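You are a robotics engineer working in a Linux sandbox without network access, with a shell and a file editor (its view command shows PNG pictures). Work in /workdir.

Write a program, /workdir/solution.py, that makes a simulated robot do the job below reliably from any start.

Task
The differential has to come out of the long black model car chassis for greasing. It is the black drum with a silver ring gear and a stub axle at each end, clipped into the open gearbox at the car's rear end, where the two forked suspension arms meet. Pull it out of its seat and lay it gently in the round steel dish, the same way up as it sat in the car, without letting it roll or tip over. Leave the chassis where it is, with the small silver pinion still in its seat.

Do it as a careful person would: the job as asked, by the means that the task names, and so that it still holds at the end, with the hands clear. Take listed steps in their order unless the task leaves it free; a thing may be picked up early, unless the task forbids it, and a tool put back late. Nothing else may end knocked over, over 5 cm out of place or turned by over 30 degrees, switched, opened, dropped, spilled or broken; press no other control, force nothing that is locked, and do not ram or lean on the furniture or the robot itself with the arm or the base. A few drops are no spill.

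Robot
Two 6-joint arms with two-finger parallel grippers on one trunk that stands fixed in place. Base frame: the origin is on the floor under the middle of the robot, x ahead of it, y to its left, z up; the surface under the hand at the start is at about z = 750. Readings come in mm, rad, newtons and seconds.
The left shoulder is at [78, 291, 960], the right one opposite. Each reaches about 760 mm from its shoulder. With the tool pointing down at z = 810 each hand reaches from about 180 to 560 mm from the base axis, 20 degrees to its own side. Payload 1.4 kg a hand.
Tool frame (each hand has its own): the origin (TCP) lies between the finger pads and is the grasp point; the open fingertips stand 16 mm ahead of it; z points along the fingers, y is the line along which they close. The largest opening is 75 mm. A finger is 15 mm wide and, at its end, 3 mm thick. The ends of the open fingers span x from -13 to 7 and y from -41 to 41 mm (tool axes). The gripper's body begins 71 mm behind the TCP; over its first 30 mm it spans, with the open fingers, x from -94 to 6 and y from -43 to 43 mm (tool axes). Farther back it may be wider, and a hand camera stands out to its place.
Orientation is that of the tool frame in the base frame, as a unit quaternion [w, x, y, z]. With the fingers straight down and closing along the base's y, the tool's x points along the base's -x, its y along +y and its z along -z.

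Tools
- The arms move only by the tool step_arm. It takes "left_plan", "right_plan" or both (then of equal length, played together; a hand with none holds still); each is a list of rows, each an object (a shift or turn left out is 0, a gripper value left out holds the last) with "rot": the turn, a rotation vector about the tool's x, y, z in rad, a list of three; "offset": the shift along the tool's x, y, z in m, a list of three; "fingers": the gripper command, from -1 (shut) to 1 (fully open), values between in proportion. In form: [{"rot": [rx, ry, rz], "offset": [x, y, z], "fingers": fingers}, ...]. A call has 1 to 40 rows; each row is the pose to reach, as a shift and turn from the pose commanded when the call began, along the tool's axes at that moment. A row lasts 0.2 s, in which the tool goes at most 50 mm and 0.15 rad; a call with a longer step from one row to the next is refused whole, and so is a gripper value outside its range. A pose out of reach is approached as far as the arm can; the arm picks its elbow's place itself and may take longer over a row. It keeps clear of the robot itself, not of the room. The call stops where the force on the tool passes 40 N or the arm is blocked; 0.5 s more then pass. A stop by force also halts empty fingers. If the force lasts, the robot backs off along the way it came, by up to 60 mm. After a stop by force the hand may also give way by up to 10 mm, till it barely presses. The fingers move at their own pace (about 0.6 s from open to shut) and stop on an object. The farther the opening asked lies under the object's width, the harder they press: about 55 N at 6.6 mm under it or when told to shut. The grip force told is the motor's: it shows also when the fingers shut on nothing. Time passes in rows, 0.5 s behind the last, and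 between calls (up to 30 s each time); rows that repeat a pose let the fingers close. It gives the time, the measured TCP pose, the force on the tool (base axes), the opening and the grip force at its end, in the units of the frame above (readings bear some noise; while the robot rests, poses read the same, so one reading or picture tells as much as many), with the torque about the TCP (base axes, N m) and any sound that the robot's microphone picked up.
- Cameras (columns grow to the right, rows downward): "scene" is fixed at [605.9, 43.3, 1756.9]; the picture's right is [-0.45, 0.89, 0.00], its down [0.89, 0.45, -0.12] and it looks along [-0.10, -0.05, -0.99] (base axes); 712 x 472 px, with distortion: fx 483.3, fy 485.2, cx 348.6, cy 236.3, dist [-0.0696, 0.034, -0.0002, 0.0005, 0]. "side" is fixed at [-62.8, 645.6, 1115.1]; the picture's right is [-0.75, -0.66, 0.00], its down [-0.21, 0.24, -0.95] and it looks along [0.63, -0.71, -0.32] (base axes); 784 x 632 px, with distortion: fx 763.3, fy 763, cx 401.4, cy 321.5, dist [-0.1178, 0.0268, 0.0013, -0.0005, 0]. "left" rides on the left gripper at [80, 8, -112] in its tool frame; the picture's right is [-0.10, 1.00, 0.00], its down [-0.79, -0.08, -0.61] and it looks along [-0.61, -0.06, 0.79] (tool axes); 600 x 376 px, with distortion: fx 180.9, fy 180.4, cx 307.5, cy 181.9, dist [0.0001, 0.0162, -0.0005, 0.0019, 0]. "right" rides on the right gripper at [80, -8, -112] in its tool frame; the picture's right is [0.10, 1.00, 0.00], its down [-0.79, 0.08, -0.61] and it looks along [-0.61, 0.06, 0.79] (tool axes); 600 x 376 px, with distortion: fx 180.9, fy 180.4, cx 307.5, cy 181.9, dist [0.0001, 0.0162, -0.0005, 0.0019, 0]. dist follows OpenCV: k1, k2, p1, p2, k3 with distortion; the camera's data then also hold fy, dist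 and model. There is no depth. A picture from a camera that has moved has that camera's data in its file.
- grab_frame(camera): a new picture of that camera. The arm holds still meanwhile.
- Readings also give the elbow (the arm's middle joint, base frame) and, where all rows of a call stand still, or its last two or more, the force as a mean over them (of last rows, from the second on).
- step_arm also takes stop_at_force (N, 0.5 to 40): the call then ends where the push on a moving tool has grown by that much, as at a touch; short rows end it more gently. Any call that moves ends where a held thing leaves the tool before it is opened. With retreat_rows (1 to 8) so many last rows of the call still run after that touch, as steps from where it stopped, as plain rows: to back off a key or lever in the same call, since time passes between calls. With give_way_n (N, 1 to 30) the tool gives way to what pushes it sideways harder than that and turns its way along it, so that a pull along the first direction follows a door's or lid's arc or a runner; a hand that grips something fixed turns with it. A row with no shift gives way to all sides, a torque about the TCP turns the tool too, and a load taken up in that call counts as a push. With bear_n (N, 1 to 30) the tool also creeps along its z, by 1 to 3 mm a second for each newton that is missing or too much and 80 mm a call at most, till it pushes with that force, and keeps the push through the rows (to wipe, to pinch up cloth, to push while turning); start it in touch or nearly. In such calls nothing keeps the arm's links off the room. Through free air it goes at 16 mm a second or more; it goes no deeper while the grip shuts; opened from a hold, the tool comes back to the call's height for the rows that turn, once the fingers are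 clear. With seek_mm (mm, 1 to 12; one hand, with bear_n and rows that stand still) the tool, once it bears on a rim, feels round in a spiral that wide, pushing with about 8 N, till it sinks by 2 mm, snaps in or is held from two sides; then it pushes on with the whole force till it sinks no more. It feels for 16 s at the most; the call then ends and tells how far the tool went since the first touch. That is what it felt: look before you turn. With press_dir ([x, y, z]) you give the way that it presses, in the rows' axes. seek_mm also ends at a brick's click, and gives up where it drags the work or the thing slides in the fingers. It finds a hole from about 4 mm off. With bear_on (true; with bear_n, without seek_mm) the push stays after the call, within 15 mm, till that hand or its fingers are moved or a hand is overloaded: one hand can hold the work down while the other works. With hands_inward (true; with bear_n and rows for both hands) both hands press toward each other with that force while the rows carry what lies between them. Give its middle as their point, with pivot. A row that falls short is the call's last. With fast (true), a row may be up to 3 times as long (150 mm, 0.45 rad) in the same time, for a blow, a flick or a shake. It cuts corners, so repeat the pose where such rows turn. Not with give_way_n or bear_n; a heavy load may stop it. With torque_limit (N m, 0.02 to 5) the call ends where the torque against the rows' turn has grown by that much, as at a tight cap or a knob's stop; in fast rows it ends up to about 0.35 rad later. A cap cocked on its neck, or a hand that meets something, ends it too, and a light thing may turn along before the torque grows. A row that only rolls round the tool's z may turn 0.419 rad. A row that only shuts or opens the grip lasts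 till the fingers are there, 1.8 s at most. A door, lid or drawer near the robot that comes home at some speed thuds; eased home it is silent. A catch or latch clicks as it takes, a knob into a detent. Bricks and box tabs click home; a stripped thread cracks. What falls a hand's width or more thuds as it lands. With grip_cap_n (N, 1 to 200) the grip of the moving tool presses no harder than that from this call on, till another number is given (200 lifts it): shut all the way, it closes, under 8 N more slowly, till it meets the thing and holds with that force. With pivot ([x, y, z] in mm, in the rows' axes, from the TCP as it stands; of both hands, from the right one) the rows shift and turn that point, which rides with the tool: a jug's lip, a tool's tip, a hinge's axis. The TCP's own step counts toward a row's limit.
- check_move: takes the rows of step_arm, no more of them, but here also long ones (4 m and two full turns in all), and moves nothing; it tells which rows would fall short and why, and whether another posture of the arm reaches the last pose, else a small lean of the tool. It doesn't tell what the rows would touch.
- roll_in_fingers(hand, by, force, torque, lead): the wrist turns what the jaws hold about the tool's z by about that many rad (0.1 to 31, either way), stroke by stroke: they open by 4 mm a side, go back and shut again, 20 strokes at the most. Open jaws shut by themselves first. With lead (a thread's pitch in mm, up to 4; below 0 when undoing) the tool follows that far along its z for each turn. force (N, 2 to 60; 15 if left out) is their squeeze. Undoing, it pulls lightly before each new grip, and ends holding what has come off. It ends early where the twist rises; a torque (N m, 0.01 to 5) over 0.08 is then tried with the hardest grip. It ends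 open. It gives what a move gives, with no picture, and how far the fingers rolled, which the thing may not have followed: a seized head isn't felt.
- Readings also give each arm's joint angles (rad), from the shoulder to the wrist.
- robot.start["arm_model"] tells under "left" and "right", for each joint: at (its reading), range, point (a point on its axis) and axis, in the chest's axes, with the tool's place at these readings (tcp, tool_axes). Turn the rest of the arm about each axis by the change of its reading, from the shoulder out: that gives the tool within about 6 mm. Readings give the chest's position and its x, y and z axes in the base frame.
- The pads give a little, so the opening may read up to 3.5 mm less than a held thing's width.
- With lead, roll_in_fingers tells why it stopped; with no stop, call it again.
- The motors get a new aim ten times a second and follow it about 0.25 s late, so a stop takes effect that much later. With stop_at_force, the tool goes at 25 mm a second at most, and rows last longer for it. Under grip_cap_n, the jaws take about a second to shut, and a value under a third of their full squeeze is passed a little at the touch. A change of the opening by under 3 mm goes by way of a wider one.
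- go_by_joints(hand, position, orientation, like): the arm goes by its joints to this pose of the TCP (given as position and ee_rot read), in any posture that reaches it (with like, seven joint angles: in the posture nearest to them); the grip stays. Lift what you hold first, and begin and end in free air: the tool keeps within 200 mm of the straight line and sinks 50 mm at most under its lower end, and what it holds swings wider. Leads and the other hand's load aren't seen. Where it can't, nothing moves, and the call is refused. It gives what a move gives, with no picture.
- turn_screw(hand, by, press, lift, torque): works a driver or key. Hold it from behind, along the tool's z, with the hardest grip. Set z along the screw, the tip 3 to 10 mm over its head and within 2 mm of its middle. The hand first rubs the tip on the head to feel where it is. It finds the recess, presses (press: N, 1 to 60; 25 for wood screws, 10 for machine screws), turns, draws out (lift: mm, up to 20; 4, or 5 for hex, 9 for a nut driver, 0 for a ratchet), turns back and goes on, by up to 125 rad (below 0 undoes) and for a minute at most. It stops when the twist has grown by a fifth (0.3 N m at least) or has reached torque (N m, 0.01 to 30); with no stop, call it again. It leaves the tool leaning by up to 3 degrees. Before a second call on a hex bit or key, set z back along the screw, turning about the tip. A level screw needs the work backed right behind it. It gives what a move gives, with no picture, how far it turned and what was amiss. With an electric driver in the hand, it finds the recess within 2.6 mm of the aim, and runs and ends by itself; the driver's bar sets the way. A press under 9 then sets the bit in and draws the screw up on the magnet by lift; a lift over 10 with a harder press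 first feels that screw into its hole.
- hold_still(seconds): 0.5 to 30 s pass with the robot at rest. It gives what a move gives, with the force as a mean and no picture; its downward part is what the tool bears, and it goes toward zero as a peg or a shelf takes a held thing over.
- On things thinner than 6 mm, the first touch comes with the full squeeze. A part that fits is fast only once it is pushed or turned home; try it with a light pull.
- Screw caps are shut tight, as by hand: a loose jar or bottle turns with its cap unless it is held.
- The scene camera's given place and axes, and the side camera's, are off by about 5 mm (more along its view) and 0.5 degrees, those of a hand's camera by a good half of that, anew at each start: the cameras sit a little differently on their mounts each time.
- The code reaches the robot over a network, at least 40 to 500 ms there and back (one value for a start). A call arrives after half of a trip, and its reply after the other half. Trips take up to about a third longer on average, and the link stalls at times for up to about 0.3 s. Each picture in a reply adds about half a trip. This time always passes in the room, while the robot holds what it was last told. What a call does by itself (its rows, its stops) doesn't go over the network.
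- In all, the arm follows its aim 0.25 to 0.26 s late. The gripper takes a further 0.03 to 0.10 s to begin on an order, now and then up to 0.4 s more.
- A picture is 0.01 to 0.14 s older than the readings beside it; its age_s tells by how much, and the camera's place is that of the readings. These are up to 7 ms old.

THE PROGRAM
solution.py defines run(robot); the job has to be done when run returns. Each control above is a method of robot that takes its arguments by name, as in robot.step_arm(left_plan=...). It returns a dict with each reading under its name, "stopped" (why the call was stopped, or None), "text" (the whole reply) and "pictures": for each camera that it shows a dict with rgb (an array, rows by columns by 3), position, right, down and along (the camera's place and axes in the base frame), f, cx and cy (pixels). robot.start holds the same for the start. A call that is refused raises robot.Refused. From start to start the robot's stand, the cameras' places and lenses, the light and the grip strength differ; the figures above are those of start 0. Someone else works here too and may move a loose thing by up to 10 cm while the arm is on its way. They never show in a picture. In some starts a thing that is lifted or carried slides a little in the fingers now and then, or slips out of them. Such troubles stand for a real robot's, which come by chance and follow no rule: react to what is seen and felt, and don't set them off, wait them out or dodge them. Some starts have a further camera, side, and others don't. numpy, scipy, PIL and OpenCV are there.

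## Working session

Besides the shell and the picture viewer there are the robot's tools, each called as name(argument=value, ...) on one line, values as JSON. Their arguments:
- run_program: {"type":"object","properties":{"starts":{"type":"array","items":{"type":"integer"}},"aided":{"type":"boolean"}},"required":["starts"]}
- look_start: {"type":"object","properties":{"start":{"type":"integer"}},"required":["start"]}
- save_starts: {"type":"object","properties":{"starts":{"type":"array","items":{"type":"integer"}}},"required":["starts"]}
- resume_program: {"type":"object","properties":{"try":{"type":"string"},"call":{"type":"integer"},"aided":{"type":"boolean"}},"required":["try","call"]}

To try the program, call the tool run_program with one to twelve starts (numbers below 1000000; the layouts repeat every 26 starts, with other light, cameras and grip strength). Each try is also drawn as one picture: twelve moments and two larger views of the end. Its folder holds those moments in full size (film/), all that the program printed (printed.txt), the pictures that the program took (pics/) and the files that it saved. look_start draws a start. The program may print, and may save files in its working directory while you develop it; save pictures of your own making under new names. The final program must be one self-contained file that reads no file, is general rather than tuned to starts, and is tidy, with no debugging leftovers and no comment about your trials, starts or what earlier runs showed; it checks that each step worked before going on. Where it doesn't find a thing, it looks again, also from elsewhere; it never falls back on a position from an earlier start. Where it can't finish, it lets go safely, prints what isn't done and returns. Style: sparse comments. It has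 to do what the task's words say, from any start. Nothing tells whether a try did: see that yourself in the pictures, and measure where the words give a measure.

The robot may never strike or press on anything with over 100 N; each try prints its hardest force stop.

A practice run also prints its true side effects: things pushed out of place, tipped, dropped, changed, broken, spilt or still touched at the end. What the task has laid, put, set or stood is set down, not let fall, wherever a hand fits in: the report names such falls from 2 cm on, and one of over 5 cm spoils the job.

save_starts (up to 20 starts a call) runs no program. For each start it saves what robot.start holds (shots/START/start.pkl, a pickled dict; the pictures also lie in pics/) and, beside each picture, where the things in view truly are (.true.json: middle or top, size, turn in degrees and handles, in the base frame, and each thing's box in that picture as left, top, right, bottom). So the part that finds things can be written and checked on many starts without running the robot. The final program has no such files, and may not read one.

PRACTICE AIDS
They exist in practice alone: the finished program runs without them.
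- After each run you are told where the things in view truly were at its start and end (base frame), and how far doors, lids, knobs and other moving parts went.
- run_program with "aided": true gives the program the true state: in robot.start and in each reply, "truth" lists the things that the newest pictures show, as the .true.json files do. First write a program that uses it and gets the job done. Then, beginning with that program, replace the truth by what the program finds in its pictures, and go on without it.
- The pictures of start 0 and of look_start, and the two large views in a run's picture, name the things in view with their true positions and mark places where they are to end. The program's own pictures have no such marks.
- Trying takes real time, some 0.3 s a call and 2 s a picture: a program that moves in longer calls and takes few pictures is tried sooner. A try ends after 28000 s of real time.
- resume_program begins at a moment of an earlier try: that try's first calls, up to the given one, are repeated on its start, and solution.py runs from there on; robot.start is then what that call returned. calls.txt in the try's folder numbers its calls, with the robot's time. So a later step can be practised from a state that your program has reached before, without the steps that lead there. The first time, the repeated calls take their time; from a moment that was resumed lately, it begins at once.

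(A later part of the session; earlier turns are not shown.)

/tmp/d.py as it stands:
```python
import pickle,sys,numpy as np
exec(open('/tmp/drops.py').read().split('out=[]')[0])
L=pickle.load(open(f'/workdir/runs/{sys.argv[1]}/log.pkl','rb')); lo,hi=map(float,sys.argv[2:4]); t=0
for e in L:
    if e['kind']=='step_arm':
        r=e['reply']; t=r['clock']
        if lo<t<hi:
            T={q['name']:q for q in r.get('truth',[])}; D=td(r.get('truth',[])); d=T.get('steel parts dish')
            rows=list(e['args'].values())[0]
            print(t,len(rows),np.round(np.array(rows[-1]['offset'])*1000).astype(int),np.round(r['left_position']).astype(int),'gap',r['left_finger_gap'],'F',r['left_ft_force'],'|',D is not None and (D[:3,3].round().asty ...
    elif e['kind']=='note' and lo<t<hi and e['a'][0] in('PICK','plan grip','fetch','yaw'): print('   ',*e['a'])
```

```bash
cd /workdir/dev; cat p1_vision.py; cat mk.py; cat n3.sh
```

```text
def pose(rot=None, at=(0, 0, 0)):
    T = np.eye(4)
    T[:3, 3] = at
    if rot is not None:
        T[:3, :3] = rot
    return T


def shift(x, y, z):
    return pose(at=(x, y, z))


def turn(axis, degrees):
    return pose(Rotation.from_euler(axis, degrees, degrees=True).as_matrix())


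def apply(T, points):
    return np.asarray(points, float) @ T[:3, :3].T + T[:3, 3]


def twist(x):
    return pose(Rotation.from_rotvec(x[:3]).as_matrix(), x[3:6])


def untwist(T):
    return np.r_[Rotation.from_matrix(T[:3, :3]).as_rotvec(), T[:3, 3]]


def apart(A, B):
    return norm(A[:3, 3] - B[:3, 3])


def unit(v):
    return v / (norm(v, axis=-1, keepdims=True) + 1e-9)


def wrap(degrees, period=360):
    return (degrees + period / 2) % period - period / 2


def level(axle, at):
    """The frame with its y along an axle and its x level."""
    x = unit(np.cross(axle, (0, 0, 1)))
    return pose(np.c_[x, axle, np.cross(x, axle)], at)


def unrolled(T):
    return level(T[:3, 1], T[:3, 3])


def roll_of(T):
    x, _, z = unrolled(T)[:3, :3].T @ T[:3, 2]
    return np.degrees(np.arctan2(x, z))


def yaw_of(T):
    return np.degrees(np.arctan2(-T[0, 1], T[1, 1]))


def rise_of(T):
    return np.degrees(np.arcsin(T[2, 1]))


class View:
    """A picture with its camera's pose T."""

    def __init__(self, picture):
        self.lens = picture
        axes = np.array([picture['right'], picture['down'], picture['along']], float).T
        self.T = pose(Rotation.from_matrix(axes).as_matrix(), picture['position'])
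        self.grey = cv2.GaussianBlur(picture['rgb'].astype(np.float32).mean(2), (0, 0), 0.6)
        self.white = np.percentile(self.grey, 70)
        self.hidden = np.zeros(self.grey.shape, bool)

    def hide(self, points):
        """Ignores the part of the picture that the hull of these points (camera frame) covers."""
        mask = np.zeros(self.grey.shape, np.uint8)
        cv2.fillConvexPoly(mask, cv2.convexHull(np.round(self.pixels(points)).astype(np.int32)), 1)
        self.hidden |= cv2.dilate(mask, np.ones((5, 5))) > 0

    def pixels(self, points):
        c = self.lens
        depth = np.maximum(points[..., 2], 1)
        x, y = np.clip(points[..., 0] / depth, -2, 2), np.clip(points[..., 1] / depth, -2, 2)
        k1, k2, p1, p2, k3 = c['dist']
        r = x * x + y * y
        gain = 1 + k1 * r + k2 * r ** 2 + k3 * r ** 3
        return np.stack([c['f'] * (x * gain + 2 * p1 * x * y + p2 * (r + 2 * x * x)) + c['cx'],
                         c['fy'] * (y * gain + p1 * (r + 2 * y * y) + 2 * p2 * x * y) + c['cy']], -1)

    def read(self, uv):
        return map_coordinates(np.where(self.hidden, np.nan, self.grey), [uv[..., 1], uv[..., 0]], order=1, cval=np.nan)

    def plan(self, frame, xs, ys):
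        """The picture laid onto the xy plane of a frame; NaN where it shows nothing."""
        X, Y = np.meshgrid(xs, ys)
        return self.read(self.pixels(apply(inv(self.T) @ frame, np.dstack([X, Y, 0 * X])))) / self.white


def edge_points(segments, spacing=2.5):
    """Rows of point, direction and rod radius along segments (start, end, rod radius)."""
    rows = []
    for s in np.asarray(segments, float):
        length = norm(s[3:6] - s[:3])
        trim = min(1.5, length / 3)
        way = (s[3:6] - s[:3]) / length
        for d in np.linspace(trim, length - trim, max(2, int((length - 2 * trim) / spacing) + 1)):
            rows.append(np.r_[s[:3] + d * way, way, s[6]])
    return np.array(rows)


CAR = edge_points(CAR_EDGES)
CAR_POINTS = np.vstack([CAR, edge_points(RIDGES)])[:, :3]


def outline(view, T, model):
    """Pixels and outward normals of a model's edges; T is the model in the camera."""
    points, ways = apply(T, model[:, :3]), model[:, 3:6] @ T[:3, :3].T
    along = unit(view.pixels(points + ways) - view.pixels(points))
    return view.pixels(points + unit(np.cross(ways, points)) * model[:, 6:]), along[:, ::-1] * [1, -1]


def profiles(view, uv, normals, reach):
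    steps = np.arange(-reach - 2, reach + 2.01, 0.5)
    values = view.read(uv[:, None] + normals[:, None] * steps[None, :, None])
    return steps[4:-4], np.nan_to_num(values), ~np.isnan(values).any(1)


def dark_edges(view, uv, normals, reach, contrast=0.55):
    """The steps from a dark thing to the bright table that lie nearest to an outline."""
    steps, values, ok = profiles(view, uv, normals, reach)
    inside, outside = values[:, :-8], values[:, 8:]
    valid = (inside < contrast * outside) & (outside > 0.3 * view.white)
    score = valid * (values[:, 5:-3] - values[:, 3:-5]) * np.exp(-0.5 * (steps / reach) ** 2)
    best, rows = score.argmax(1), np.arange(len(uv))
    ok &= (score[rows, best] > 0.05 * view.white) & (best > 0) & (best < len(steps) - 1)
    rise = np.maximum(np.diff(values[rows[:, None], best[:, None] + np.arange(9)]), 0) ** 2
    fine = rise @ (np.arange(8) - 3.5) / 2 / (rise.sum(1) + 1e-9)
    return uv + normals * (steps[best] + fine)[:, None], ok


def finger_edges(view, uv, normals, reach):
    return dark_edges(view, uv, normals, reach, 0.8)


def fit(view, guess, model, find, reaches, spread):
    """Robust fit of a model's pose in the camera; also gives which edge points agree."""
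    x = np.zeros(7)  # turn, shift and the picture's edge bias
    prior = np.diag(1 / np.r_[spread, 0.3] ** 2)
    for reach in reaches:
        uv, normals = outline(view, guess @ twist(x), model)
        found, ok = find(view, uv, normals, reach)

        def misfit(x):
            return ((outline(view, guess @ twist(x), model)[0] - found) * normals).sum(1) + x[6]

        r = misfit(x)
        J = np.stack([(misfit(x + e) - r) / e.sum() for e in np.diag([1e-4] * 3 + [1e-2] * 4)], 1)
        dx = np.zeros(7)
        for scale in (0.6, 0.3, 0.2, 0.2):
            w = 2 * ok / (1 + ((r + J @ dx) / (scale * reach)) ** 2) ** 2
            dx = -np.linalg.solve(J.T @ (J * w[:, None]) + prior, J.T @ (w * r) + prior @ x)
        x = x + dx
    return guess @ twist(x), ok & (np.abs(misfit(x)) < 0.8)


def best_fit(view, guesses, *how):
    return max((fit(view, guess, *how) for guess in guesses), key=lambda f: f[1].sum())


def around(T, distance):
    return [T] + [T @ shift(*d) for d in distance * np.vstack([np.eye(3), -np.eye(3)])]


def snap(view, guess, model, span=30):
    """The likeliest poses of a dark model, from a search over turns, distances and picture shifts."""
    level = np.log(np.clip(view.grey / view.white, 0.15, 0.7))
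    slopes = np.gradient(cv2.GaussianBlur(level, (0, 0), 2))
    gy, gx = [np.pad(g * ~view.hidden, 4 * span)[::2, ::2].copy() for g in slopes]
    size, found = 2 * span + 1, []
    for angles in product(range(-8, 9, 4), range(-8, 9, 4), range(-9, 10, 3)):
        for scale in 1.07 ** np.arange(-3, 4):
            T = guess @ twist(np.r_[np.radians(angles), 0, 0, 0])
            T[:3, 3] *= scale
            uv, normals = outline(view, T, model)
            cells = np.round(uv / 2).astype(int) + span
            keep = np.unique(cells[:, 0] // 2 * 4096 + cells[:, 1] // 2, return_index=True)[1]
            keep = keep[((cells[keep] >= 0) & (cells[keep] <= np.subtract(gx.shape[::-1], size))).all(1)]
            score = np.zeros((size, size), np.float32)
            for (u, v), (nu, nv) in zip(cells[keep].tolist(), normals[keep].tolist()):
                score += nu * gx[v:v + size, u:u + size] + nv * gy[v:v + size, u:u + size]
            _, top, _, at = cv2.minMaxLoc(score / np.sqrt(len(keep) + 1))
            found.append((top, shift(*(2 * np.subtract(at, span) * T[2, 3] / view.lens['f']), 0) @ T))
    return [T for _, T in sorted(found, key=lambda f: -f[0])[:16]]


def fit_chassis(view, guess):
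    """The seat's frame from high above, or None; the guess may be some centimetres off."""
    T = inv(view.T) @ guess
    for _ in range(2):
        T, agree = best_fit(view, [T] + snap(view, T, CAR), CAR, dark_edges, (7, 5, 3, 2), [0.1] * 3 + [30] * 3)
    note('car', 'any', 'wide', agree.sum(), fmt(inv(guess) @ view.T @ T), T=T)  # DBG
    return view.T @ T if agree.sum() > 165 and (view.T @ T)[2, 2] > np.cos(np.radians(12)) else None


def search_chassis(view):
    """The seat's frame from the chassis's silhouette anywhere on the table, or None."""
    cell, half = 4, 80
    xs, ys = np.arange(-50, 1250, cell), np.arange(-700, 700, cell)
    dark = np.clip((0.55 - view.plan(shift(0, 0, TABLE + 10), xs, ys)) / 0.3, 0, 1)
    dark = np.nan_to_num(dark, nan=0.5).astype(np.float32)
    best = (0.45, None)
    for yaw in range(-60, 61, 3):
        frame = turn('z', yaw) @ shift(-190, 0, 0)
        shape = np.zeros((2 * half + 1,) * 2, np.uint8)
        for corners, value in ((SILHOUETTE, 1), (WINDOW, 0)):
            corners = apply(frame, np.c_[corners, np.zeros(len(corners))])[:, :2] / cell + half
            cv2.fillPoly(shape, [np.round(corners).astype(np.int32)], value)
        inner = shape - cv2.erode(shape, np.ones((9, 9)))
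        outer = cv2.dilate(shape, np.ones((9, 9))) - shape
        kernel = (inner / inner.sum() - outer / outer.sum()).astype(np.float32)
        _, score, _, (i, j) = cv2.minMaxLoc(cv2.filter2D(dark, -1, kernel))
        if score > best[0]:
            best = score, shift(xs[i], ys[j], SEAT_HEIGHT) @ frame
    SCORE['car'] = best[0]  # DBG
    return best[1]


def gleams(view, seat, place):
    """Whether something silver shows at this place of the black chassis."""
    return (view.plan(seat @ shift(*place, 0), np.arange(-6, 7), np.arange(-6, 7)) > 0.3).any()


def search_dish(view, frame, span, heights=(0,)):
    """The rough frame of the dish's rim, within span of a level frame's origin, or None."""
    cell, margin = 2, 30
    xs = np.arange(-span - margin * cell, span + margin * cell, cell)
    spots = np.add.outer(1j * np.arange(-margin, margin + 1), np.arange(-margin, margin + 1)) * cell

    def circles(radius, height):
        plan = view.plan(frame @ shift(0, 0, height), xs, xs)
        gy, gx = np.nan_to_num(np.gradient(cv2.GaussianBlur(np.log(np.maximum(plan, 0.25)), (0, 0), 0.7), cell))
        # Edge directions as doubled angles, so that either sign of contrast counts.
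        field = (gx + 1j * gy) ** 2 / (gx ** 2 + gy ** 2 + 0.01 ** 2)
        ring = np.exp(-0.5 * ((np.abs(spots) - radius) / 1.3) ** 2)
        ring = ring / ring.sum() * np.exp(2j * np.angle(spots))
        return cv2.filter2D(field.real, -1, ring.real) + cv2.filter2D(field.imag, -1, ring.imag)

    scores = np.array([0.6 * circles(RIM_RADIUS, h) + 0.4 * circles(FLOOR_RADIUS, h - DISH_DEPTH) for h in heights])
    scores = scores[:, margin:-margin, margin:-margin]
    k, j, i = np.unravel_index(scores.argmax(), scores.shape)
    SCORE['dish'] = scores.max()  # DBG
    return frame @ shift(xs[i + margin], xs[j + margin], heights[k]) if scores.max() > 0.33 else None


def circle_points(radius, z):
    a = np.radians(np.arange(0, 360, 3))
    return np.c_[radius * np.cos(a), radius * np.sin(a), z + 0 * a, np.sin(a), -np.cos(a), 0 * a, 0 * a]


RIM, FOOT = circle_points(RIM_RADIUS, 0), circle_points(FOOT_RADIUS, -FOOT_DEPTH)


def dish_outline(eye):
    """Edge points of the rim, and of the foot as far as it shows from this place."""
    crossing = FOOT[:, :2] + (eye[:2] - FOOT[:, :2]) * FOOT_DEPTH / (eye[2] + FOOT_DEPTH)
    return np.vstack([RIM, FOOT[norm(crossing, axis=1) > RIM_RADIUS + 1]])


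def crispness(view, uv, normals, reach):
    """How clearly a sharp step of either sign lies at each half pixel along the normals."""
    across = uv[:, None] + normals[:, None] * np.arange(-reach, reach + 0.1, 0.5)[None, :, None]
    along = (normals[:, ::-1] * [1, -1])[:, None]
    values = np.mean([view.read(across + d * along) for d in (-2, -0.7, 0.7, 2)], 0)
    slope = np.nan_to_num(np.gradient(np.log(np.maximum(values / view.white, 0.12)), 0.5, axis=1))
    return slope ** 2 / (slope ** 2 + 4 * gaussian_filter1d(np.abs(slope), 6) ** 2 + 0.008 ** 2)


def fit_dish(view, guess, reach=30):
    """The rim's frame near a guess, and the share of its visible outline that lies on sharp edges."""
    near, spread = inv(view.T) @ guess, np.array([0.025, 0.025, 0, 6, 6, 6])
    model = dish_outline(inv(near)[:3, 3])
    random = np.random.default_rng(0)
    swarm, x = random.normal(size=(20000, 6)), np.zeros(6)
    for jitter, blur in ((0.25, 3), (0.12, 2), (0.06, 1), (0.03, 0.5), (0, 0.5)):
        uv, normals = outline(view, near @ twist(x * spread), model)
        moves = [((outline(view, near @ twist((x + e / 10) * spread), model)[0] - uv) * normals).sum(1) * 10
                 for e in np.eye(6)]
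        table = gaussian_filter1d(crispness(view, uv, normals, reach), blur)
        cells = np.clip(np.round(2 * ((swarm - x) @ moves + reach)).astype(int), 0, 4 * reach)
        score = table[np.arange(len(uv)), cells].sum(1) / 120
        order = np.argsort(0.002 * (swarm ** 2).sum(1) - score)
        x = swarm[order[0]]
        swarm = np.repeat(swarm[order[:200]], 40, 0) + jitter * random.normal(size=(8000, 6))
    return guess @ twist(x * spread), score[order[0]] * 120 / max(np.isfinite(view.read(uv)).sum(), 80)


def search_clearing(view):
    """A frame on the bare table, in easy reach of the left hand and clear of everything, or None."""
    xs, ys = np.arange(230, 620, 2), np.arange(-50, 500, 2)
    plan = np.maximum(view.plan(shift(0, 0, TABLE), xs, ys), 0.01)
    slope = np.hypot(*np.gradient(cv2.GaussianBlur(np.log(plan), (0, 0), 1)))
    bare = np.pad((slope < 0.03) & (plan > 0.4), 1).astype(np.uint8)
    room = 2 * cv2.distanceTransform(bare, cv2.DIST_L2, 5)[1:-1, 1:-1]
    score = np.minimum(room, 70) - 0.15 * np.hypot(3 * (xs - 375), ys[:, None] - 300)
    j, i = np.unravel_index(score.argmax(), score.shape)
    SCORE['room'] = room[j, i]  # DBG
    return shift(xs[i], ys[j], LYING_HEIGHT) if room[j, i] > 45 else None


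def search_changes(before, view, frame, span=220):
    """Points near a level frame's origin at which two pictures of one camera differ most."""
    xs = np.arange(-span, span, 2)
    old, new = [np.log(np.maximum(v.plan(frame, xs, xs), 0.12)) for v in (before, view)]
    change = np.maximum(new - cv2.dilate(old, np.ones((3, 3))), cv2.erode(old, np.ones((3, 3))) - new)
    heat = cv2.GaussianBlur(np.clip(np.nan_to_num(change) - 0.3, 0, 1), (0, 0), 7)
    heat *= np.exp(-np.add.outer(xs ** 2, xs ** 2) / span ** 2)
    rows, columns = np.nonzero((heat == cv2.dilate(heat, np.ones((25, 25)))) & (heat > 0.01))
    SCORE['heat'] = np.sort(heat[rows, columns])[::-1].round(3).tolist()  # DBG
    order = np.argsort(-heat[rows, columns])[:3]
    return [apply(frame, (xs[i], xs[j], 0)) for j, i in zip(rows[order], columns[order])]


def differential_marks(slant, distance=170, count=160):
    """The differential's edges, seen with its gear end slanting toward the eye.

    Each row holds a place (along, across), the way to the brighter side, the length that it
    stands for, and the shades on the darker and the brighter side.
    """
    picture, zoom = np.full((400, 800), GROUND, np.uint8), 10
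    a = np.linspace(0, 2 * np.pi, 48)
    for *ends, radius, shade in sorted(PARTS, key=lambda part: -abs(sum(part[:2]) / 2 - distance * np.sin(slant))):
        rings = np.vstack([np.c_[radius * np.cos(a), y + 0 * a, radius * np.sin(a)] for y in ends])
        x, y, z = apply(turn('x', np.degrees(slant)), rings).T
        corners = np.c_[y, x] * zoom / (1 - z[:, None] / distance) + (400, 200)
        cv2.fillConvexPoly(picture, cv2.convexHull(np.round(corners).astype(np.int32)), shade)
    smooth = cv2.GaussianBlur(100 * picture, (0, 0), 3)
    v, u = np.nonzero(cv2.Canny(smooth, 30, 60, L2gradient=True))
    chosen = np.argsort(np.arctan2(v - 200, u - 400))[np.linspace(0, len(u) - 1, count).astype(int)]
    length, v, u = len(u) / count / zoom, v[chosen], u[chosen]
    ways = unit(np.stack(np.gradient(smooth.astype(float))[::-1], -1)[v, u])
    shades = [picture[v + np.int32(s * ways[:, 1]), u + np.int32(s * ways[:, 0])] for s in (-5, 5)]
    return np.c_[(u - 400) / zoom, (v - 200) / zoom, ways, np.full(count, length), shades[0], shades[1]]


ROLLS = np.arange(-180, 180)
MARKS = np.array([differential_marks(s) for s in np.radians(np.arange(-60, 61, 2))])


def likeness(view, middles, axles, reach):
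    """How well the picture shows a differential at each of these places."""
    middles, axles = apply(inv(view.T), middles), axles @ view.T[:3, :3]
    rays = unit(middles)
    across = unit(np.cross(axles, rays))
    axes = np.stack([np.cross(rays, across), across], 1)
    slants = np.degrees(np.arcsin(np.clip(-(axles * rays).sum(1), -1, 1)))
    marks = MARKS[np.clip(np.round(slants / 2).astype(int) + 30, 0, 60)]
    low, high = [view.read(view.pixels(middles[:, None] + (marks[..., :2] + s * marks[..., 2:4]) @ axes)) / view.white
                 for s in (-reach, reach)]
    dark, silver = marks[..., 5] == DARK, marks[..., 6] == SILVER
    step = np.tanh(2.5 * (high - low) / (high + low + 0.05))
    step = np.where(dark, np.where(silver, 2 * (step - 0.5), step - 0.15), np.maximum(step, 0) - 0.15)
    step -= dark * np.clip(low / 0.3 - 1, 0, 1) + silver * np.clip(2 - high / 0.15, 0, 1)
    return np.nansum(marks[..., 4] * step, 1) / 150


def fit_differential(views, guess, spread):
    """The unrolled frame of a differential near a guess, and its likeness; spread is in x, y, z, yaw and rise."""
    start, spread = np.r_[guess[:3, 3], yaw_of(guess), rise_of(guess)], np.array(spread)
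    random = np.random.default_rng(0)
    swarm = random.normal(size=(int(2000 + 10 * spread[0] * spread[3]), 5)) * spread
    for reach, jitter in ((2.5, 2), (2.2, 1.4), (1.8, 1), (1.5, 0.7), (1.2, 0.4), (1.2, 0.25), (1.2, 0)):
        swarm[:, 2] = np.clip(swarm[:, 2], -2.5 * spread[2], 2.5 * spread[2])
        middles, (yaw, rise) = swarm[:, :3] + start[:3], np.radians(swarm[:, 3:] + start[3:]).T
        axles = np.c_[-np.sin(yaw) * np.cos(rise), np.cos(yaw) * np.cos(rise), np.sin(rise)]
        batches = np.array_split(np.arange(len(swarm)), len(swarm) // 500)
        score = np.mean([np.hstack([likeness(v, middles[b], axles[b], reach) for b in batches]) for v in views], 0)
        order = np.argsort(0.004 * ((swarm / spread) ** 2).sum(1) - score)
        swarm = np.repeat(swarm[order[:150]], 20, 0) + random.normal(size=(3000, 5)) * jitter * (1, 1, 1, 2.5, 2.5)
    return level(unit(axles[order[:20]].mean(0)), middles[order[:20]].mean(0)), score[order[0]]


def slot_light(view, frame):
    """The camera's angle round the axle, and how much of the table shows through the stub's slot."""
    near = inv(view.T) @ frame
    across = unit(np.cross(near[:3, 1], near[:3, 3]))
    spots = [(26.5, 0), (27.5, 0), (28.5, 0)], [(20.5, 0), (21.5, 0)], [(28, -7), (28, 7), (33, 0)]
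    slot, stub, table = [view.read(view.pixels(near[:3, 3] + np.dot(s, [near[:3, 1], across]))) for s in spots]
    x, _, z = inv(near)[:3, 3]
    return np.degrees(np.arctan2(x, z)), (slot.mean() - stub.mean()) / np.maximum(np.median(table) - stub.mean(), 5)


def weigh_rolls(odds, sights):
    """The odds of each error in the reckoned roll, given how the slot showed from these angles."""
    angles, lights = np.transpose(sights)
    expected = np.clip(1 - np.abs(wrap(angles - ROLLS[:, None] - SLOT_ANGLE, 180)) / 15, 0, 0.8)
    misfit = np.nansum((np.clip(lights, 0, 1) - expected) ** 2, 1)
    odds = (odds / odds.max() + 1e-3) * np.exp((misfit.min() - misfit) / 0.05)
    return gaussian_filter1d(odds, 15, mode='wrap')
import numpy as np,sys,re,textwrap
d='/workdir/dev/'
final='final' in sys.argv
def table(name,rows,per):
    items=['('+', '.join('%g'%(round(float(v),1)+0) for v in r)+')' for r in rows]
    return name+' = [\n'+''.join('    '+', '.join(items[i:i+per])+',\n' for i in range(0,len(items),per))+']\n'
V=np.load(d+'fingers.npy')
s=open(d+'p0_head.py').read()
s+='# Edges that stand out against the table: start, end, radius of the rod (or 0).\n'+table('CAR_EDGES',np.load(d+'S2.npy'),2)
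s+="# The outlines of the left hand's fingers in the tool's frame, y from each finger's inner face.\nFINGER_EDGES = [\n"
for c in V:
    q=['('+', '.join('%g'%(round(float(v),1)+0) for v in p)+')' for p in c]
    s+='    ['+', '.join(q[:3])+',\n     '+', '.join(q[3:])+'],\n'
s+=']\n\n\n'
for f in ('p1_vision.py','p2_arm.py','p3_job.py'): s+=open(d+f).read()
for a in sys.argv[1:]:
    if '=' in a: s+='\n'+a+'\n'
if final: s=''.join(l for l in s.splitlines(True) if '# DBG' not in l)
else: s+=open(d+'dbg.py').read()
open('/workdir/solution.py','w').write(s)
for r in "$@"; do echo "== $r"; awk '{print}' /workdir/runs/$r/notes.txt | grep "TROUBLE\|PERCH\|fetch\|ROLL\| end \|slid " | sed 's/the commanded pose is now the measured one//; s,the left arm stopped in ,,; s,(left hand): the ,,; s/held thing left the tool/slip/; s/np.float64//; s/TROUBLE /!/; s/TRUE //; s/yaw/y/; s/rise/ri/' | cut -c1-110; done
```

```bash
cd /workdir/dev; bash n3.sh 055_start143 055_start149 055_start146 055_start156
```

```text
== 055_start143
65.1 !the left arm forced drop [360 185 775] y 45 ri -31 roll 90
79.9 fetch 0 [-2, 16, 7, 14, 11] [ 28. -13.   8.] 
95.3 !row 5 slip [365 175 775] y 18 ri -32 roll 82
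109.7 fetch 0 [-3, 16, 9, 14, 12] [ 24. -20.  10.] 
130.5 !row 5 slip [368 165 775] y 12 ri -31 roll 72
145.8 fetch 0 [-3, 16, 9, 14, 12] [ 21. -22.  10.] 
167.6 !row 1 slip [364 137 775] y -28 ri -32 roll 52
212.9 fetch 0 [-3, 15, 9, 14, 10] [  9. -28.  10.] 
272.9 !the differential is not where it was laid [394 335 764] y 95 ri 16 roll 53
285.4 fetch 0 [17, 16, 15, 14, 14] [ 37. 179.  -9.] 
347.3 ROLL -53.52 False [379 318 764] y 2 ri 16 roll 51
399.3 ROLL -37.67 False [376 321 764] y 0 ri 16 roll 108
454.8 ROLL -36.56 False [369 319 764] y 12 ri 16 roll 110
512.0 ROLL -27.41 False [377 319 764] y -2 ri 16 roll 143
567.6 ROLL 3.86 True [381 321 764] y -2 ri 16 roll -179
615.1 end ((0.0), np.True_) [358 153 768] y 1 ri 16 roll 179
== 055_start149
70.4 !the left arm forced drop [382 130 764] y -13 ri 16 roll 100
85.9 fetch 0 [16, 16, 15, 9, 8] [ 58. -72.  -9.] 
106.1 !the fingers have missed their hold [340  43 764] y 80 ri 16 roll -57
119.6 fetch 0 [17, 16, 15, 14, 11] [  -2. -155.  -14.] 
188.8 ROLL 101.49 False [373 308 764] y 1 ri 16 roll -69
207.6 !row 4 slip [366 301 764] y 1 ri 16 roll -70
235.7 ROLL 106.42 False [366 301 764] y 1 ri 16 roll -70
292.4 ROLL 66.41 False [385 319 764] y -1 ri 16 roll -128
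349.3 ROLL -2.43 True [380 317 764] y 1 ri 16 roll 179
404.5 end ((4.0), np.True_) [332 200 768] y -1 ri 16 roll -179
== 055_start146
64.4 !the left arm forced drop [286 110 764] y -36 ri 16 roll 0
80.2 fetch 0 [17, 8, 15, 14, 12] [  5. -89.  -5.] 
100.5 !row 3 slip [312  58 764] y -28 ri 17 roll -177
112.2 fetch 0 [11, 11, 15, 14, 13] [  35. -149.    2.] 
130.0 !row 7 slip [320  52 764] y -47 ri 17 roll -88
142.4 fetch 0 [7, 5, 12, 14, 2] [  43. -153.    6.] 
173.8 slid [312  57 764] y -44 ri 17 roll -93
222.8 ROLL 123.71 False [373 315 764] y 4 ri 16 roll -108
278.2 ROLL 25.48 True [381 297 764] y 0 ri 16 roll -161
299.1 !row 15 slip [292 219 768] y -56 ri 16 roll -179
313.1 fetch 0 [9, -3, 15, 14, -1] [11. 17.  2.] 
335.4 !row 10 slip [318 256 770] y -52 ri -22 roll 162
346.0 fetch 0 [15, 16, 5, 10, 5] [37. 55.  7.] 
360.0 !row 1 slip [297 257 770] y -39 ri -23 roll 123
371.7 fetch 0 [10, 16, 9, 14, 11] [15. 63. 11.] 
386.9 !row 1 slip [285 246 770] y -34 ri -21 roll 105
398.1 fetch 0 [12, 16, -3, 9, 5] [14. 63.  5.] 
415.2 !the fingers have missed their hold [284 245 770] y -36 ri -19 roll 109
454.4 fetch 0 [14, 16, 9, 14, 11] [14. 68. 10.] 
472.3 !the fingers have missed their hold [284 242 769] y -42 ri -16 roll 104
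512.1 fetch 0 [15, 16, 9, 14, 12] [17. 70. 10.] 
531.2 !row 1 slip [278 223 771] y -17 ri -27 roll 142
542.9 fetch 1 [12, 16, -3, 11, -1] [13. 60.  6.] 
602.4 ROLL -84.08 False [373 308 764] y 15 ri 17 roll 133
648.7 ROLL -176.67 True [371 302 764] y 0 ri 16 roll 179
694.5 ROLL -149.19 False [361 305 764] y 10 ri 16 roll -126
739.8 ROLL -89.28 False [371 303 764] y -1 ri 16 roll -68
786.6 ROLL -31.91 False [371 302 764] y 0 ri 17 roll -19
836.0 end ((4.0), np.True_) [263 162 768] y -1 ri 16 roll 19
== 055_start156
64.4 !the left arm forced drop [355 228 775] y 50 ri -32 roll 106
79.1 fetch 0 [12, 16, 9, 14, 12] [ 21. -21.  10.] 
99.6 !row 5 slip [359 225 775] y 60 ri -31 roll 106
116.8 fetch 0 [10, 16, 10, 14, 13] [ 22. -21.  12.] 
134.1 !row 6 slip [368 218 775] y 54 ri -32 roll 107
151.1 fetch 0 [10, 16, 5, 13, 9] [ 24. -22.   7.] 
167.4 !row 1 slip [373 211 775] y 54 ri -32 roll 111
181.7 fetch 1 [9, 16, 6, 13, 10] [ 22. -23.   8.] 
259.6 ROLL 88.53 False [388 352 764] y -17 ri 16 roll 110
277.8 !row 4 slip [379 351 764] y -16 ri 16 roll 110
304.6 ROLL 103.81 False [379 351 764] y -16 ri 16 roll 110
356.6 ROLL 57.2 False [403 348 764] y 0 ri 16 roll 53
410.6 ROLL -2.71 True [400 347 764] y -3 ri 16 roll 1
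427.9 !row 8 slip [388 325 764] y 10 ri 17 roll -17
441.0 fetch 0 [17, 16, 10, -4, -4] [37. 69. -5.] 
460.7 slid [399 314 765] y -1 ri 16 roll -23
505.7 ROLL -43.33 False [391 346 764] y 1 ri 17 roll -19
524.3 !row 8 slip [392 353 764] y -7 ri 16 roll -2
550.3 ROLL -2.3 True [392 353 764] y -7 ri 16 roll -2
600.8 end ((4.0), np.True_) [351 234 768] y 0 ri 16 roll 0
```

```bash
cd /workdir/dev; awk '$1>68 && $1<122' /workdir/runs/055_start149/notes.txt | cut -c1-170; python3 /tmp/d.py 055_start149 96 108; cat /tmp/sheet.py
```

```text
70.4 !! [] forced drop 
70.4 TROUBLE the left arm forced drop TRUE [382 130 764] yaw -13 rise 16 roll 100
82.1 changes [[394.0, 114.0, 769.0], [452.0, 32.0, 769.0]] [0.3720000088214874, 0.04600000008940697] TRUE [389 128 764] yaw -22 rise 17 roll 131
82.1 found dish {'dish': np.float32(0.7368386), 'room': np.float32(69.968994), 'car': 0.7711792588233948, 'heat': [0.3720000088214874, 0.04600000008940697]} [0.0, 0.0, 0.
85.9 diff 0.68 [20.0, -2.8, -20.9, -3.2, 9.3, -8.0] rise 17 
85.9 rest [17.6, -2.8, -17.7, 388.3, 120.0, 768.4] rolled 133.78 131.99 TRUE [389 128 764] yaw -22 rise 17 roll 131
85.9 dish 0.52 0.57 [62.0, -82.7, 89.1] [-0.1, 1.0, -0.0, -5.5, 0.2, -4.5] 
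85.9 fetch 0 [16, 16, 15, 9, 8] [ 58. -72.  -9.] 
85.9 plan grip [0.0, -0.0, 72.2, 394.4, 138.9, 785.8] 
91.3 diff 0.71 [-1.2, -0.1, -0.3, 5.6, 7.4, -1.6] rise 16 
93.3 diff 0.71 [0.0, -0.1, -0.3, -0.5, -1.9, 0.9] rise 16 
95.0 diff 0.72 [0.0, -0.1, -0.5, -0.9, -1.7, 1.4] rise 16 
96.8 diff 0.68 [-0.4, 0.1, 0.2, -0.3, 0.4, -0.1] rise 16 
99.2 diff 0.69 [-0.9, -0.1, -0.2, -0.3, 1.1, 1.2] rise 15 
100.9 diff 0.75 [-1.6, -0.1, -0.2, 0.0, 0.2, -0.9] rise 13 
104.3 PICK [-0.1, -0.0, -0.0, 0.3, -0.0, -0.8] TRUE [389 128 764] yaw -22 rise 17 roll 131
106.1 TROUBLE the fingers have missed their hold TRUE [340  43 764] yaw 80 rise 16 roll -57
115.8 changes [[349.0, 39.0, 769.0], [451.0, 33.0, 769.0]] [0.3160000145435333, 0.0560000017285347] TRUE [340  44 764] yaw 79 rise 16 roll -52
115.8 found dish {'dish': np.float32(0.7390081), 'room': np.float32(69.968994), 'car': 0.7711792588233948, 'heat': [0.3160000145435333, 0.0560000017285347]} [0.0, 0.0, 0.
119.6 diff 0.57 [13.3, 7.6, 79.0, -8.4, -1.4, -6.1] rise 13 
119.6 rest [11.1, 9.7, 81.9, 339.0, 33.7, 770.7] rolled -378.06 113.94 TRUE [340  44 764] yaw 79 rise 16 roll -52
119.6 fetch 0 [17, 16, 15, 14, 11] [  -2. -155.  -14.] 
119.6 plan grip [0.0, 0.0, -7.7, 330.2, 34.8, 782.1] 
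96.8 2 [-2  0 15] [400 133 809] gap 25.8 F [0.7, 0.3, 1.1] | ([389, 128, 764], -22, 18, 132) [330.0, 201.0, 760.0] 
99.2 5 [-6  3 12] [396 138 797] gap 25.8 F [-0.1, -0.6, 1.8] | ([389, 128, 764], -22, 18, 132) [330.0, 201.0, 760.0] 
100.9 2 [-2 -1 -1] [398 140 797] gap 25.8 F [0.3, -0.2, 1.2] | ([389, 128, 764], -22, 18, 132) [330.0, 201.0, 760.0] 
103.2 5 [-5 -1 11] [398 144 786] gap 25.8 F [-2.8, 0.2, 0.9] | ([389, 128, 764], -22, 18, 132) [330.0, 201.0, 760.0] 
104.3 2 [ 0 -2  0] [400 144 786] gap 25.8 F [-1.7, 0.0, 0.2] | ([389, 128, 764], -22, 18, 132) [330.0, 201.0, 760.0] 
    PICK [-0.1, -0.0, -0.0, 0.3, -0.0, -0.8]
106.1 5 [0 0 0] [402 143 788] gap 0.0 F [-1.0, 0.7, 1.0] | ([340, 43, 764], 80, 17, -58) [330.0, 201.0, 760.0] 
import sys,cv2,numpy as np,glob,re
run=sys.argv[1]; lo,hi=float(sys.argv[2]),float(sys.argv[3])
calls=[l.split() for l in open(f'/workdir/runs/{run}/calls.txt')]
g=[float(c[1]) for c in calls if c[3]=='grab_frame']
fs=sorted(glob.glob(f'/workdir/runs/{run}/pics/*.png'))
fs=[f for f in fs if not f.split('/')[-1].startswith('000_')]
print(len(g),len(fs))
ims=[]
step=int(sys.argv[4]) if len(sys.argv)>4 else 1
for t,f in zip(g,fs):
    if lo<=t<=hi and 'left' in f:
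        im=cv2.imread(f)[20:340,140:480]
        im=cv2.resize(im,(300,282))
        cv2.putText(im,str(t),(4,16),0,0.55,(0,255,255),2); ims.append(im)
ims=ims[::step][:20]
while len(ims)%5: ims.append(0*ims[0])
cv2.imwrite('/tmp/sheet.png',np.vstack([np.hstack(ims[i:i+5]) for i in range(0,len(ims),5)]))
```

```bash
cd /workdir/dev; python3 /tmp/sheet.py 055_start149 85 120; grep -n "clasped\|PICK\|plan grip\|fetch \|TROUBLE" /workdir/runs/05[345]_start*/notes.txt | grep -A4 "fetch " | sed 's,/workdir/runs/,,; s,/notes.txt,,' | cut -c1-150 | head -150
```

```text
95 95
053_start130:37:94.9 fetch 0 [5, 16, 10, 14, 14] [  34. -166.  -12.] 
053_start130:38:94.9 plan grip [0.0, -0.0, 83.5, 363.4, 96.9, 784.0] 
053_start130:44:114.2 PICK [0.2, -0.1, 0.0, -0.7, -0.1, -0.0] TRUE [359  86 764] yaw -3 rise 16 roll 15
053_start130:45:116.2 clasped 10.3 TRUE [358  86 765] yaw -6 rise 16 roll 27
053_start130:49:121.3 TROUBLE the left arm stopped in row 1 (left hand): the held thing left the tool TRUE [344 113 764] yaw 13 rise 16 roll -74
053_start130:54:135.0 fetch 0 [17, 16, 15, 14, 14] [  17. -138.   -9.] 
053_start130:55:135.0 plan grip [0.0, 0.0, -79.3, 343.3, 113.3, 781.7] 
053_start130:61:154.8 PICK [0.3, -0.0, 0.0, -1.8, 1.1, -4.6] TRUE [344 113 764] yaw 12 rise 16 roll -69
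053_start130:62:156.7 clasped 32.2 TRUE [343 112 764] yaw 13 rise 16 roll -70
053_start130:66:160.6 TROUBLE the left arm stopped in row 1 (left hand): the held thing left the tool TRUE [334 138 764] yaw 9 rise 16 roll -69
053_start130:72:177.3 fetch 0 [17, 16, 15, 14, 14] [   1. -111.   -4.] 
053_start130:73:177.3 plan grip [0.0, 0.0, -83.5, 334.5, 139.2, 780.9] 
053_start130:79:197.3 PICK [-0.1, 0.2, 0.2, -1.6, 0.7, -1.3] TRUE [334 138 764] yaw 9 rise 16 roll -69
053_start130:80:199.7 clasped 32.2 TRUE [334 138 764] yaw 9 rise 17 roll -69
053_start130:107:258.6 plan grip [13.8, -32.1, -6.1, 439.7, 305.3, 777.7] 
--
053_start134:78:206.3 fetch 0 [6, 15, 6, 3, 4] [  57. -113.  -23.] 
053_start134:79:206.3 plan grip [0.0, 0.0, -89.2, 335.8, 99.0, 780.1] 
053_start134:85:221.8 TROUBLE something is in the way of the left hand TRUE [334  87 764] yaw 1 rise 16 roll 0
053_start134:90:237.7 fetch 1 [6, 16, 3, 3, 3] [  56. -112.  -20.] 
053_start134:91:237.7 plan grip [0.0, 0.0, -85.9, 335.0, 82.4, 781.0] 
053_start134:97:253.8 PICK [0.6, 0.1, -0.2, -1.4, 2.2, -5.1] TRUE [335  88 764] yaw 4 rise 16 roll -1
053_start134:98:255.6 clasped 32.4 TRUE [333  88 764] yaw 6 rise 17 roll -2
053_start134:128:312.8 plan grip [16.3, -31.0, 1.4, 368.0, 260.8, 783.0] 
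--
053_start134:180:411.9 fetch 0 [8, 16, -3, -5, -2] [68. 23. -3.] 
053_start134:181:411.9 plan grip [0.0, -0.0, 65.2, 362.1, 233.0, 783.0] 
053_start134:186:425.5 PICK [-0.0, 0.2, -0.0, -0.7, -0.0, -1.8] TRUE [349 222 764] yaw -26 rise 16 roll 53
053_start134:187:427.2 clasped 10.3 TRUE [350 221 764] yaw -27 rise 16 roll 60
053_start134:215:476.6 plan grip [13.6, -32.2, -7.1, 375.8, 259.7, 782.8] 
--
053_start135:37:102.7 fetch 0 [9, 5, 15, 14, 2] [  46. -111.   -3.] 
053_start135:38:102.7 plan grip [0.0, -0.0, 4.2, 364.7, 89.3, 780.0] 
053_start135:45:125.2 PICK [-0.1, 0.0, 0.2, -0.7, -1.6, -2.6] TRUE [378  88 764] yaw -85 rise 17 roll -91
053_start135:46:127.3 clasped 23.8 TRUE [378  89 764] yaw -85 rise 16 roll -91
053_start135:72:190.2 plan grip [14.6, -31.6, -2.1, 371.9, 315.5, 768.1] 
--
053_start136:79:234.5 fetch 0 [6, 14, 4, 1, 7] [  47. -134.  -10.] 
053_start136:80:234.5 plan grip [0.0, 0.0, -85.0, 371.5, 140.3, 783.7] 
053_start136:87:255.5 PICK [-0.1, -0.0, 0.1, 1.0, 0.6, -0.9] TRUE [374 119 764] yaw 6 rise 16 roll 2
053_start136:88:257.4 clasped 9.0 TRUE [377 117 764] yaw 7 rise 17 roll 2
053_start136:93:262.9 TROUBLE the left arm stopped in row 8 (left hand): the held thing left the tool TRUE [344  91 764] yaw 21 rise 17 roll -31
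053_start136:98:279.2 fetch 0 [17, 16, 15, 14, 14] [  16. -163.   -8.] 
053_start136:99:279.2 plan grip [0.0, 0.0, -69.8, 339.4, 93.9, 780.2] 
053_start136:105:297.0 PICK [-0.1, 0.0, -0.2, 0.6, 0.2, -1.7] TRUE [344  91 764] yaw 21 rise 17 roll -27
053_start136:106:298.9 clasped 32.2 TRUE [344  91 764] yaw 21 rise 17 roll -27
053_start136:131:353.5 plan grip [17.5, -30.8, 2.4, 399.4, 338.6, 776.2] 
--
053_start137:39:89.7 fetch 0 [10, -3, 15, 14, -4] [ 16. -68.  -1.] 
053_start137:40:89.7 plan grip [0.0, 0.0, -85.7, 289.3, 128.7, 780.5] 
053_start137:45:106.2 PICK [-0.0, -0.1, -0.2, 0.0, 0.5, -4.1] TRUE [295 132 767] yaw 10 rise 23 roll -4
053_start137:46:108.1 clasped 31.9 TRUE [294 132 767] yaw 10 rise 22 roll -4
053_start137:51:117.2 TROUBLE the left arm stopped in row 12 (left hand): the held thing left the tool TRUE [335 175 776] yaw 63 rise 45 roll -46
053_start137:64:164.0 fetch 0 [9, 11, 14, 14, -2] [ 59. -29.  -2.] 
053_start137:65:164.0 plan grip [0.0, 0.0, -30.3, 332.6, 171.9, 775.5] 
053_start137:67:167.8 TROUBLE the left camera has lost the differential TRUE [335 175 776] yaw 63 rise 45 roll -46
053_start137:85:238.2 TROUBLE the differential is not to be found TRUE [335 175 776] yaw 63 rise 45 roll -46
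053_start137:103:316.0 TROUBLE the differential is not to be found TRUE [335 175 776] yaw 63 rise 45 roll -46
--
053_start138:144:459.9 fetch 0 [5, 6, 1, 8, 14] [ 78. -89.  -0.] 
053_start138:145:459.9 plan grip [-10.6, -35.9, -78.7, 407.2, 109.6, 777.7] 
053_start138:151:477.8 PICK [-0.2, 0.1, 0.1, -0.2, 0.2, 2.4] TRUE [411 112 764] yaw -72 rise 16 roll -89
053_start138:152:479.8 clasped 61.2 TRUE [412 112 764] yaw -72 rise 17 roll -89
053_start138:175:530.4 plan grip [13.4, -33.7, -18.2, 380.4, 323.4, 778.2] 
--
053_start139:37:81.6 fetch 0 [14, 11, 15, 14, 14] [ 35. -82.  -7.] 
053_start139:38:81.6 plan grip [0.0, -0.0, 60.0, 364.2, 156.0, 775.1] 
053_start139:43:95.7 PICK [0.0, 0.2, -0.1, -2.4, -0.5, -1.9] TRUE [367 169 764] yaw -29 rise 16 roll 108
053_start139:44:97.5 clasped 28.9 TRUE [367 169 764] yaw -28 rise 17 roll 111
053_start139:68:144.2 plan grip [16.3, 15.6, 0.6, 395.2, 361.3, 781.6] 
--
053_start140:39:98.6 fetch 0 [17, 16, 15, 14, 14] [  -1. -155.  -11.] 
053_start140:40:98.6 plan grip [-0.0, -0.0, -74.1, 272.3, 34.1, 780.2] 
053_start140:45:115.2 PICK [-0.0, 0.1, 0.3, -0.2, -0.9, -1.3] TRUE [273  49 764] yaw -161 rise 17 roll 70
053_start140:46:117.1 clasped 32.1 TRUE [274  48 764] yaw -161 rise 17 roll 70
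053_start140:70:171.0 plan grip [12.0, -33.2, -15.0, 370.3, 275.5, 777.9] 
--
054_start137:15:170.0 fetch 0 [9, 16, 11, 14, 7] [ 56. -27.   8.] 
054_start137:16:170.0 plan grip [0.0, 0.0, -28.9, 314.7, 182.0, 806.3] 
054_start137:18:176.3 TROUBLE the left camera has lost the differential TRUE [335 175 776] yaw 63 rise 45 roll -46
054_start137:29:210.6 fetch 1 [-2, 16, 10, 14, 5] [ 55. -26.   6.] 
054_start137:30:210.6 plan grip [6.4, 24.4, -29.1, 346.3, 163.2, 771.1] 
054_start137:40:236.1 PICK [-0.6, 0.3, 0.1, 0.8, -3.2, -1.6] TRUE [335 175 776] yaw 63 rise 45 roll -46
054_start137:41:237.9 clasped 10.3 TRUE [335 175 776] yaw 63 rise 45 roll -46
054_start137:65:286.3 plan grip [9.7, -32.8, -11.9, 386.4, 261.8, 767.1] 
--
055_start142:37:91.6 fetch 0 [-3, 10, 5, 6, 6] [  6. -27.   8.] 
055_start142:38:91.6 plan grip [-0.0, 0.0, 43.6, 294.5, 190.9, 783.9] 
055_start142:43:106.3 PICK [-0.1, 0.0, 0.3, -1.2, -1.1, -2.4] TRUE [283 167 772] yaw -48 rise -9 roll -3
055_start142:44:108.2 clasped 8.7 TRUE [279 165 773] yaw -49 rise -10 roll -4
055_start142:65:154.6 plan grip [13.7, 3.5, -3.9, 373.7, 296.8, 764.2] 
--
055_start142:81:192.6 fetch 0 [17, 16, 15, 14, 14] [ 77.  68. -12.] 
055_start142:82:192.6 plan grip [0.0, -0.0, 63.5, 349.0, 265.7, 777.9] 
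055_start142:88:209.4 PICK [-0.2, 0.5, -0.3, -2.7, -1.8, -3.1] TRUE [356 267 764] yaw -24 rise 16 roll 36
055_start142:89:211.3 clasped 29.6 TRUE [356 267 764] yaw -24 rise 16 roll 28
055_start142:113:258.1 plan grip [13.7, 4.3, 3.3, 368.1, 313.9, 763.8] 
--
055_start143:37:79.9 fetch 0 [-2, 16, 7, 14, 11] [ 28. -13.   8.] 
055_start143:38:79.9 plan grip [-0.0, -0.0, -44.5, 338.1, 203.6, 778.6] 
055_start143:43:93.5 PICK [0.5, 0.1, 0.2, 0.8, 1.9, 6.2] TRUE [362 185 775] yaw 42 rise -32 roll 90
055_start143:45:95.3 TROUBLE the left arm stopped in row 5 (left hand): the held thing left the tool TRUE [365 175 775] yaw 18 rise -32 roll 82
055_start143:51:109.7 fetch 0 [-3, 16, 9, 14, 12] [ 24. -20.  10.] 
055_start143:52:109.7 plan grip [-0.0, -0.0, -69.4, 350.7, 198.7, 779.9] 
055_start143:59:128.2 PICK [1.5, -0.6, 0.0, 1.5, 1.7, 4.8] TRUE [366 175 775] yaw 18 rise -32 roll 84
055_start143:61:130.5 TROUBLE the left arm stopped in row 5 (left hand): the held thing left the tool TRUE [368 165 775] yaw 12 rise -31 roll 72
055_start143:67:145.8 fetch 0 [-3, 16, 9, 14, 12] [ 21. -22.  10.] 
055_start143:68:145.8 plan grip [-0.0, -0.0, -74.2, 355.6, 190.7, 780.5] 
055_start143:76:166.6 PICK [0.8, -0.2, -0.2, 1.3, 0.8, 3.8] TRUE [367 155 775] yaw -2 rise -31 roll 71
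055_start143:78:167.6 TROUBLE the left arm stopped in row 1 (left hand): the held thing left the tool TRUE [364 137 775] yaw -28 rise -32 roll 52
055_start143:92:212.9 fetch 0 [-3, 15, 9, 14, 10] [  9. -28.  10.] 
055_start143:93:212.9 plan grip [-7.7, 12.6, 62.5, 366.9, 160.0, 780.2] 
055_start143:103:238.2 PICK [0.2, -0.4, -0.3, 1.1, -0.5, -1.8] TRUE [358 128 773] yaw 23 rise -13 roll 52
055_start143:104:240.0 clasped 4.8 TRUE [362 122 776] yaw 77 rise -3 roll 90
055_start143:116:272.9 TROUBLE the differential is not where it was laid TRUE [394 335 764] yaw 95 rise 16 roll 53
055_start143:121:285.4 fetch 0 [17, 16, 15, 14, 14] [ 37. 179.  -9.] 
055_start143:122:285.4 plan grip [-0.0, 0.0, 5.7, 383.2, 331.9, 774.3] 
055_start143:128:298.1 PICK [0.1, 0.0, 0.2, 0.4, 1.0, -4.0] TRUE [394 335 764] yaw 95 rise 16 roll 53
055_start143:129:299.9 clasped 32.2 TRUE [394 335 764] yaw 95 rise 16 roll 53
055_start143:156:347.3 plan grip [13.2, -32.0, -4.8, 371.9, 315.7, 767.7] 
--
055_start146:38:80.2 fetch 0 [17, 8, 15, 14, 12] [  5. -89.  -5.] 
055_start146:39:80.2 plan grip [0.0, -0.0, 52.3, 280.2, 119.5, 780.1] 
055_start146:45:94.5 PICK [0.3, -0.1, 0.3, 2.0, 0.5, -1.1] TRUE [286 110 764] yaw -36 rise 16 roll 0
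055_start146:46:96.3 clasped 32.0 TRUE [287 108 764] yaw -38 rise 17 roll 5
055_start146:50:100.5 TROUBLE the left arm stopped in row 3 (left hand): the held thing left the tool TRUE [312  58 764] yaw -28 rise 17 roll -177
055_start146:55:112.2 fetch 0 [11, 11, 15, 14, 13] [  35. -149.    2.] 
055_start146:56:112.2 plan grip [0.0, -0.0, 58.6, 301.4, 58.5, 776.4] 
055_start146:62:125.9 PICK [-0.2, 0.2, -0.0, -1.6, -0.5, -3.0] TRUE [312  58 764] yaw -29 rise 16 roll 178
055_start146:63:127.7 clasped 26.2 TRUE [312  58 764] yaw -26 rise 16 roll -177
055_start146:67:130.0 TROUBLE the left arm stopped in row 7 (left hand): the held thing left the tool TRUE [320  52 764] yaw -47 rise 17 roll -88
055_start146:72:142.4 fetch 0 [7, 5, 12, 14, 2] [  43. -153.    6.] 
055_start146:73:142.4 plan grip [0.0, -0.0, 40.2, 293.2, 43.1, 776.2] 
055_start146:88:169.7 PICK [-0.6, 0.2, 0.1, -1.3, -1.3, -9.1] TRUE [320  52 764] yaw -47 rise 17 roll -88
055_start146:89:171.5 clasped 9.0 TRUE [321  56 764] yaw -45 rise 16 roll -89
055_start146:116:222.8 plan grip [14.7, 16.0, 3.0, 371.0, 309.9, 765.7] 
--
055_start146:164:313.1 fetch 0 [9, -3, 15, 14, -1] [11. 17.  2.] 
055_start146:165:313.1 plan grip [0.0, -0.0, 30.6, 275.7, 215.5, 783.1] 
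055_start146:172:328.2 PICK [0.1, 0.2, 0.5, 0.1, 0.2, -1.5] TRUE [292 219 768] yaw -56 rise 16 roll -179
055_start146:173:330.0 clasped 23.2 TRUE [293 218 768] yaw -55 rise 16 roll 179
055_start146:176:335.4 TROUBLE the left arm stopped in row 10 (left hand): the held thing left the tool TRUE [318 256 770] yaw -52 rise -22 roll 162
055_start146:182:346.0 fetch 0 [15, 16, 5, 10, 5] [37. 55.  7.] 
055_start146:183:346.0 plan grip [-0.0, 0.0, 35.7, 325.0, 266.7, 778.2] 
055_start146:188:359.0 PICK [0.3, -0.4, 0.0, -0.5, 3.2, 5.5] TRUE [315 255 771] yaw -53 rise -31 roll 162
055_start146:190:360.0 TROUBLE the left arm stopped in row 1 (left hand): the held thing left the tool TRUE [297 257 770] yaw -39 rise -23 roll 123
055_start146:196:371.7 fetch 0 [10, 16, 9, 14, 11] [15. 63. 11.] 
055_start146:197:371.7 plan grip [-5.8, 13.2, 47.4, 299.1, 271.9, 782.5] 
055_start146:203:385.9 PICK [-0.3, -0.3, 0.1, -0.6, -0.7, 5.1] TRUE [295 256 770] yaw -39 rise -22 roll 116
055_start146:205:386.9 TROUBLE the left arm stopped in row 1 (left hand): the held thing left the tool TRUE [285 246 770] yaw -34 rise -21 roll 105
```

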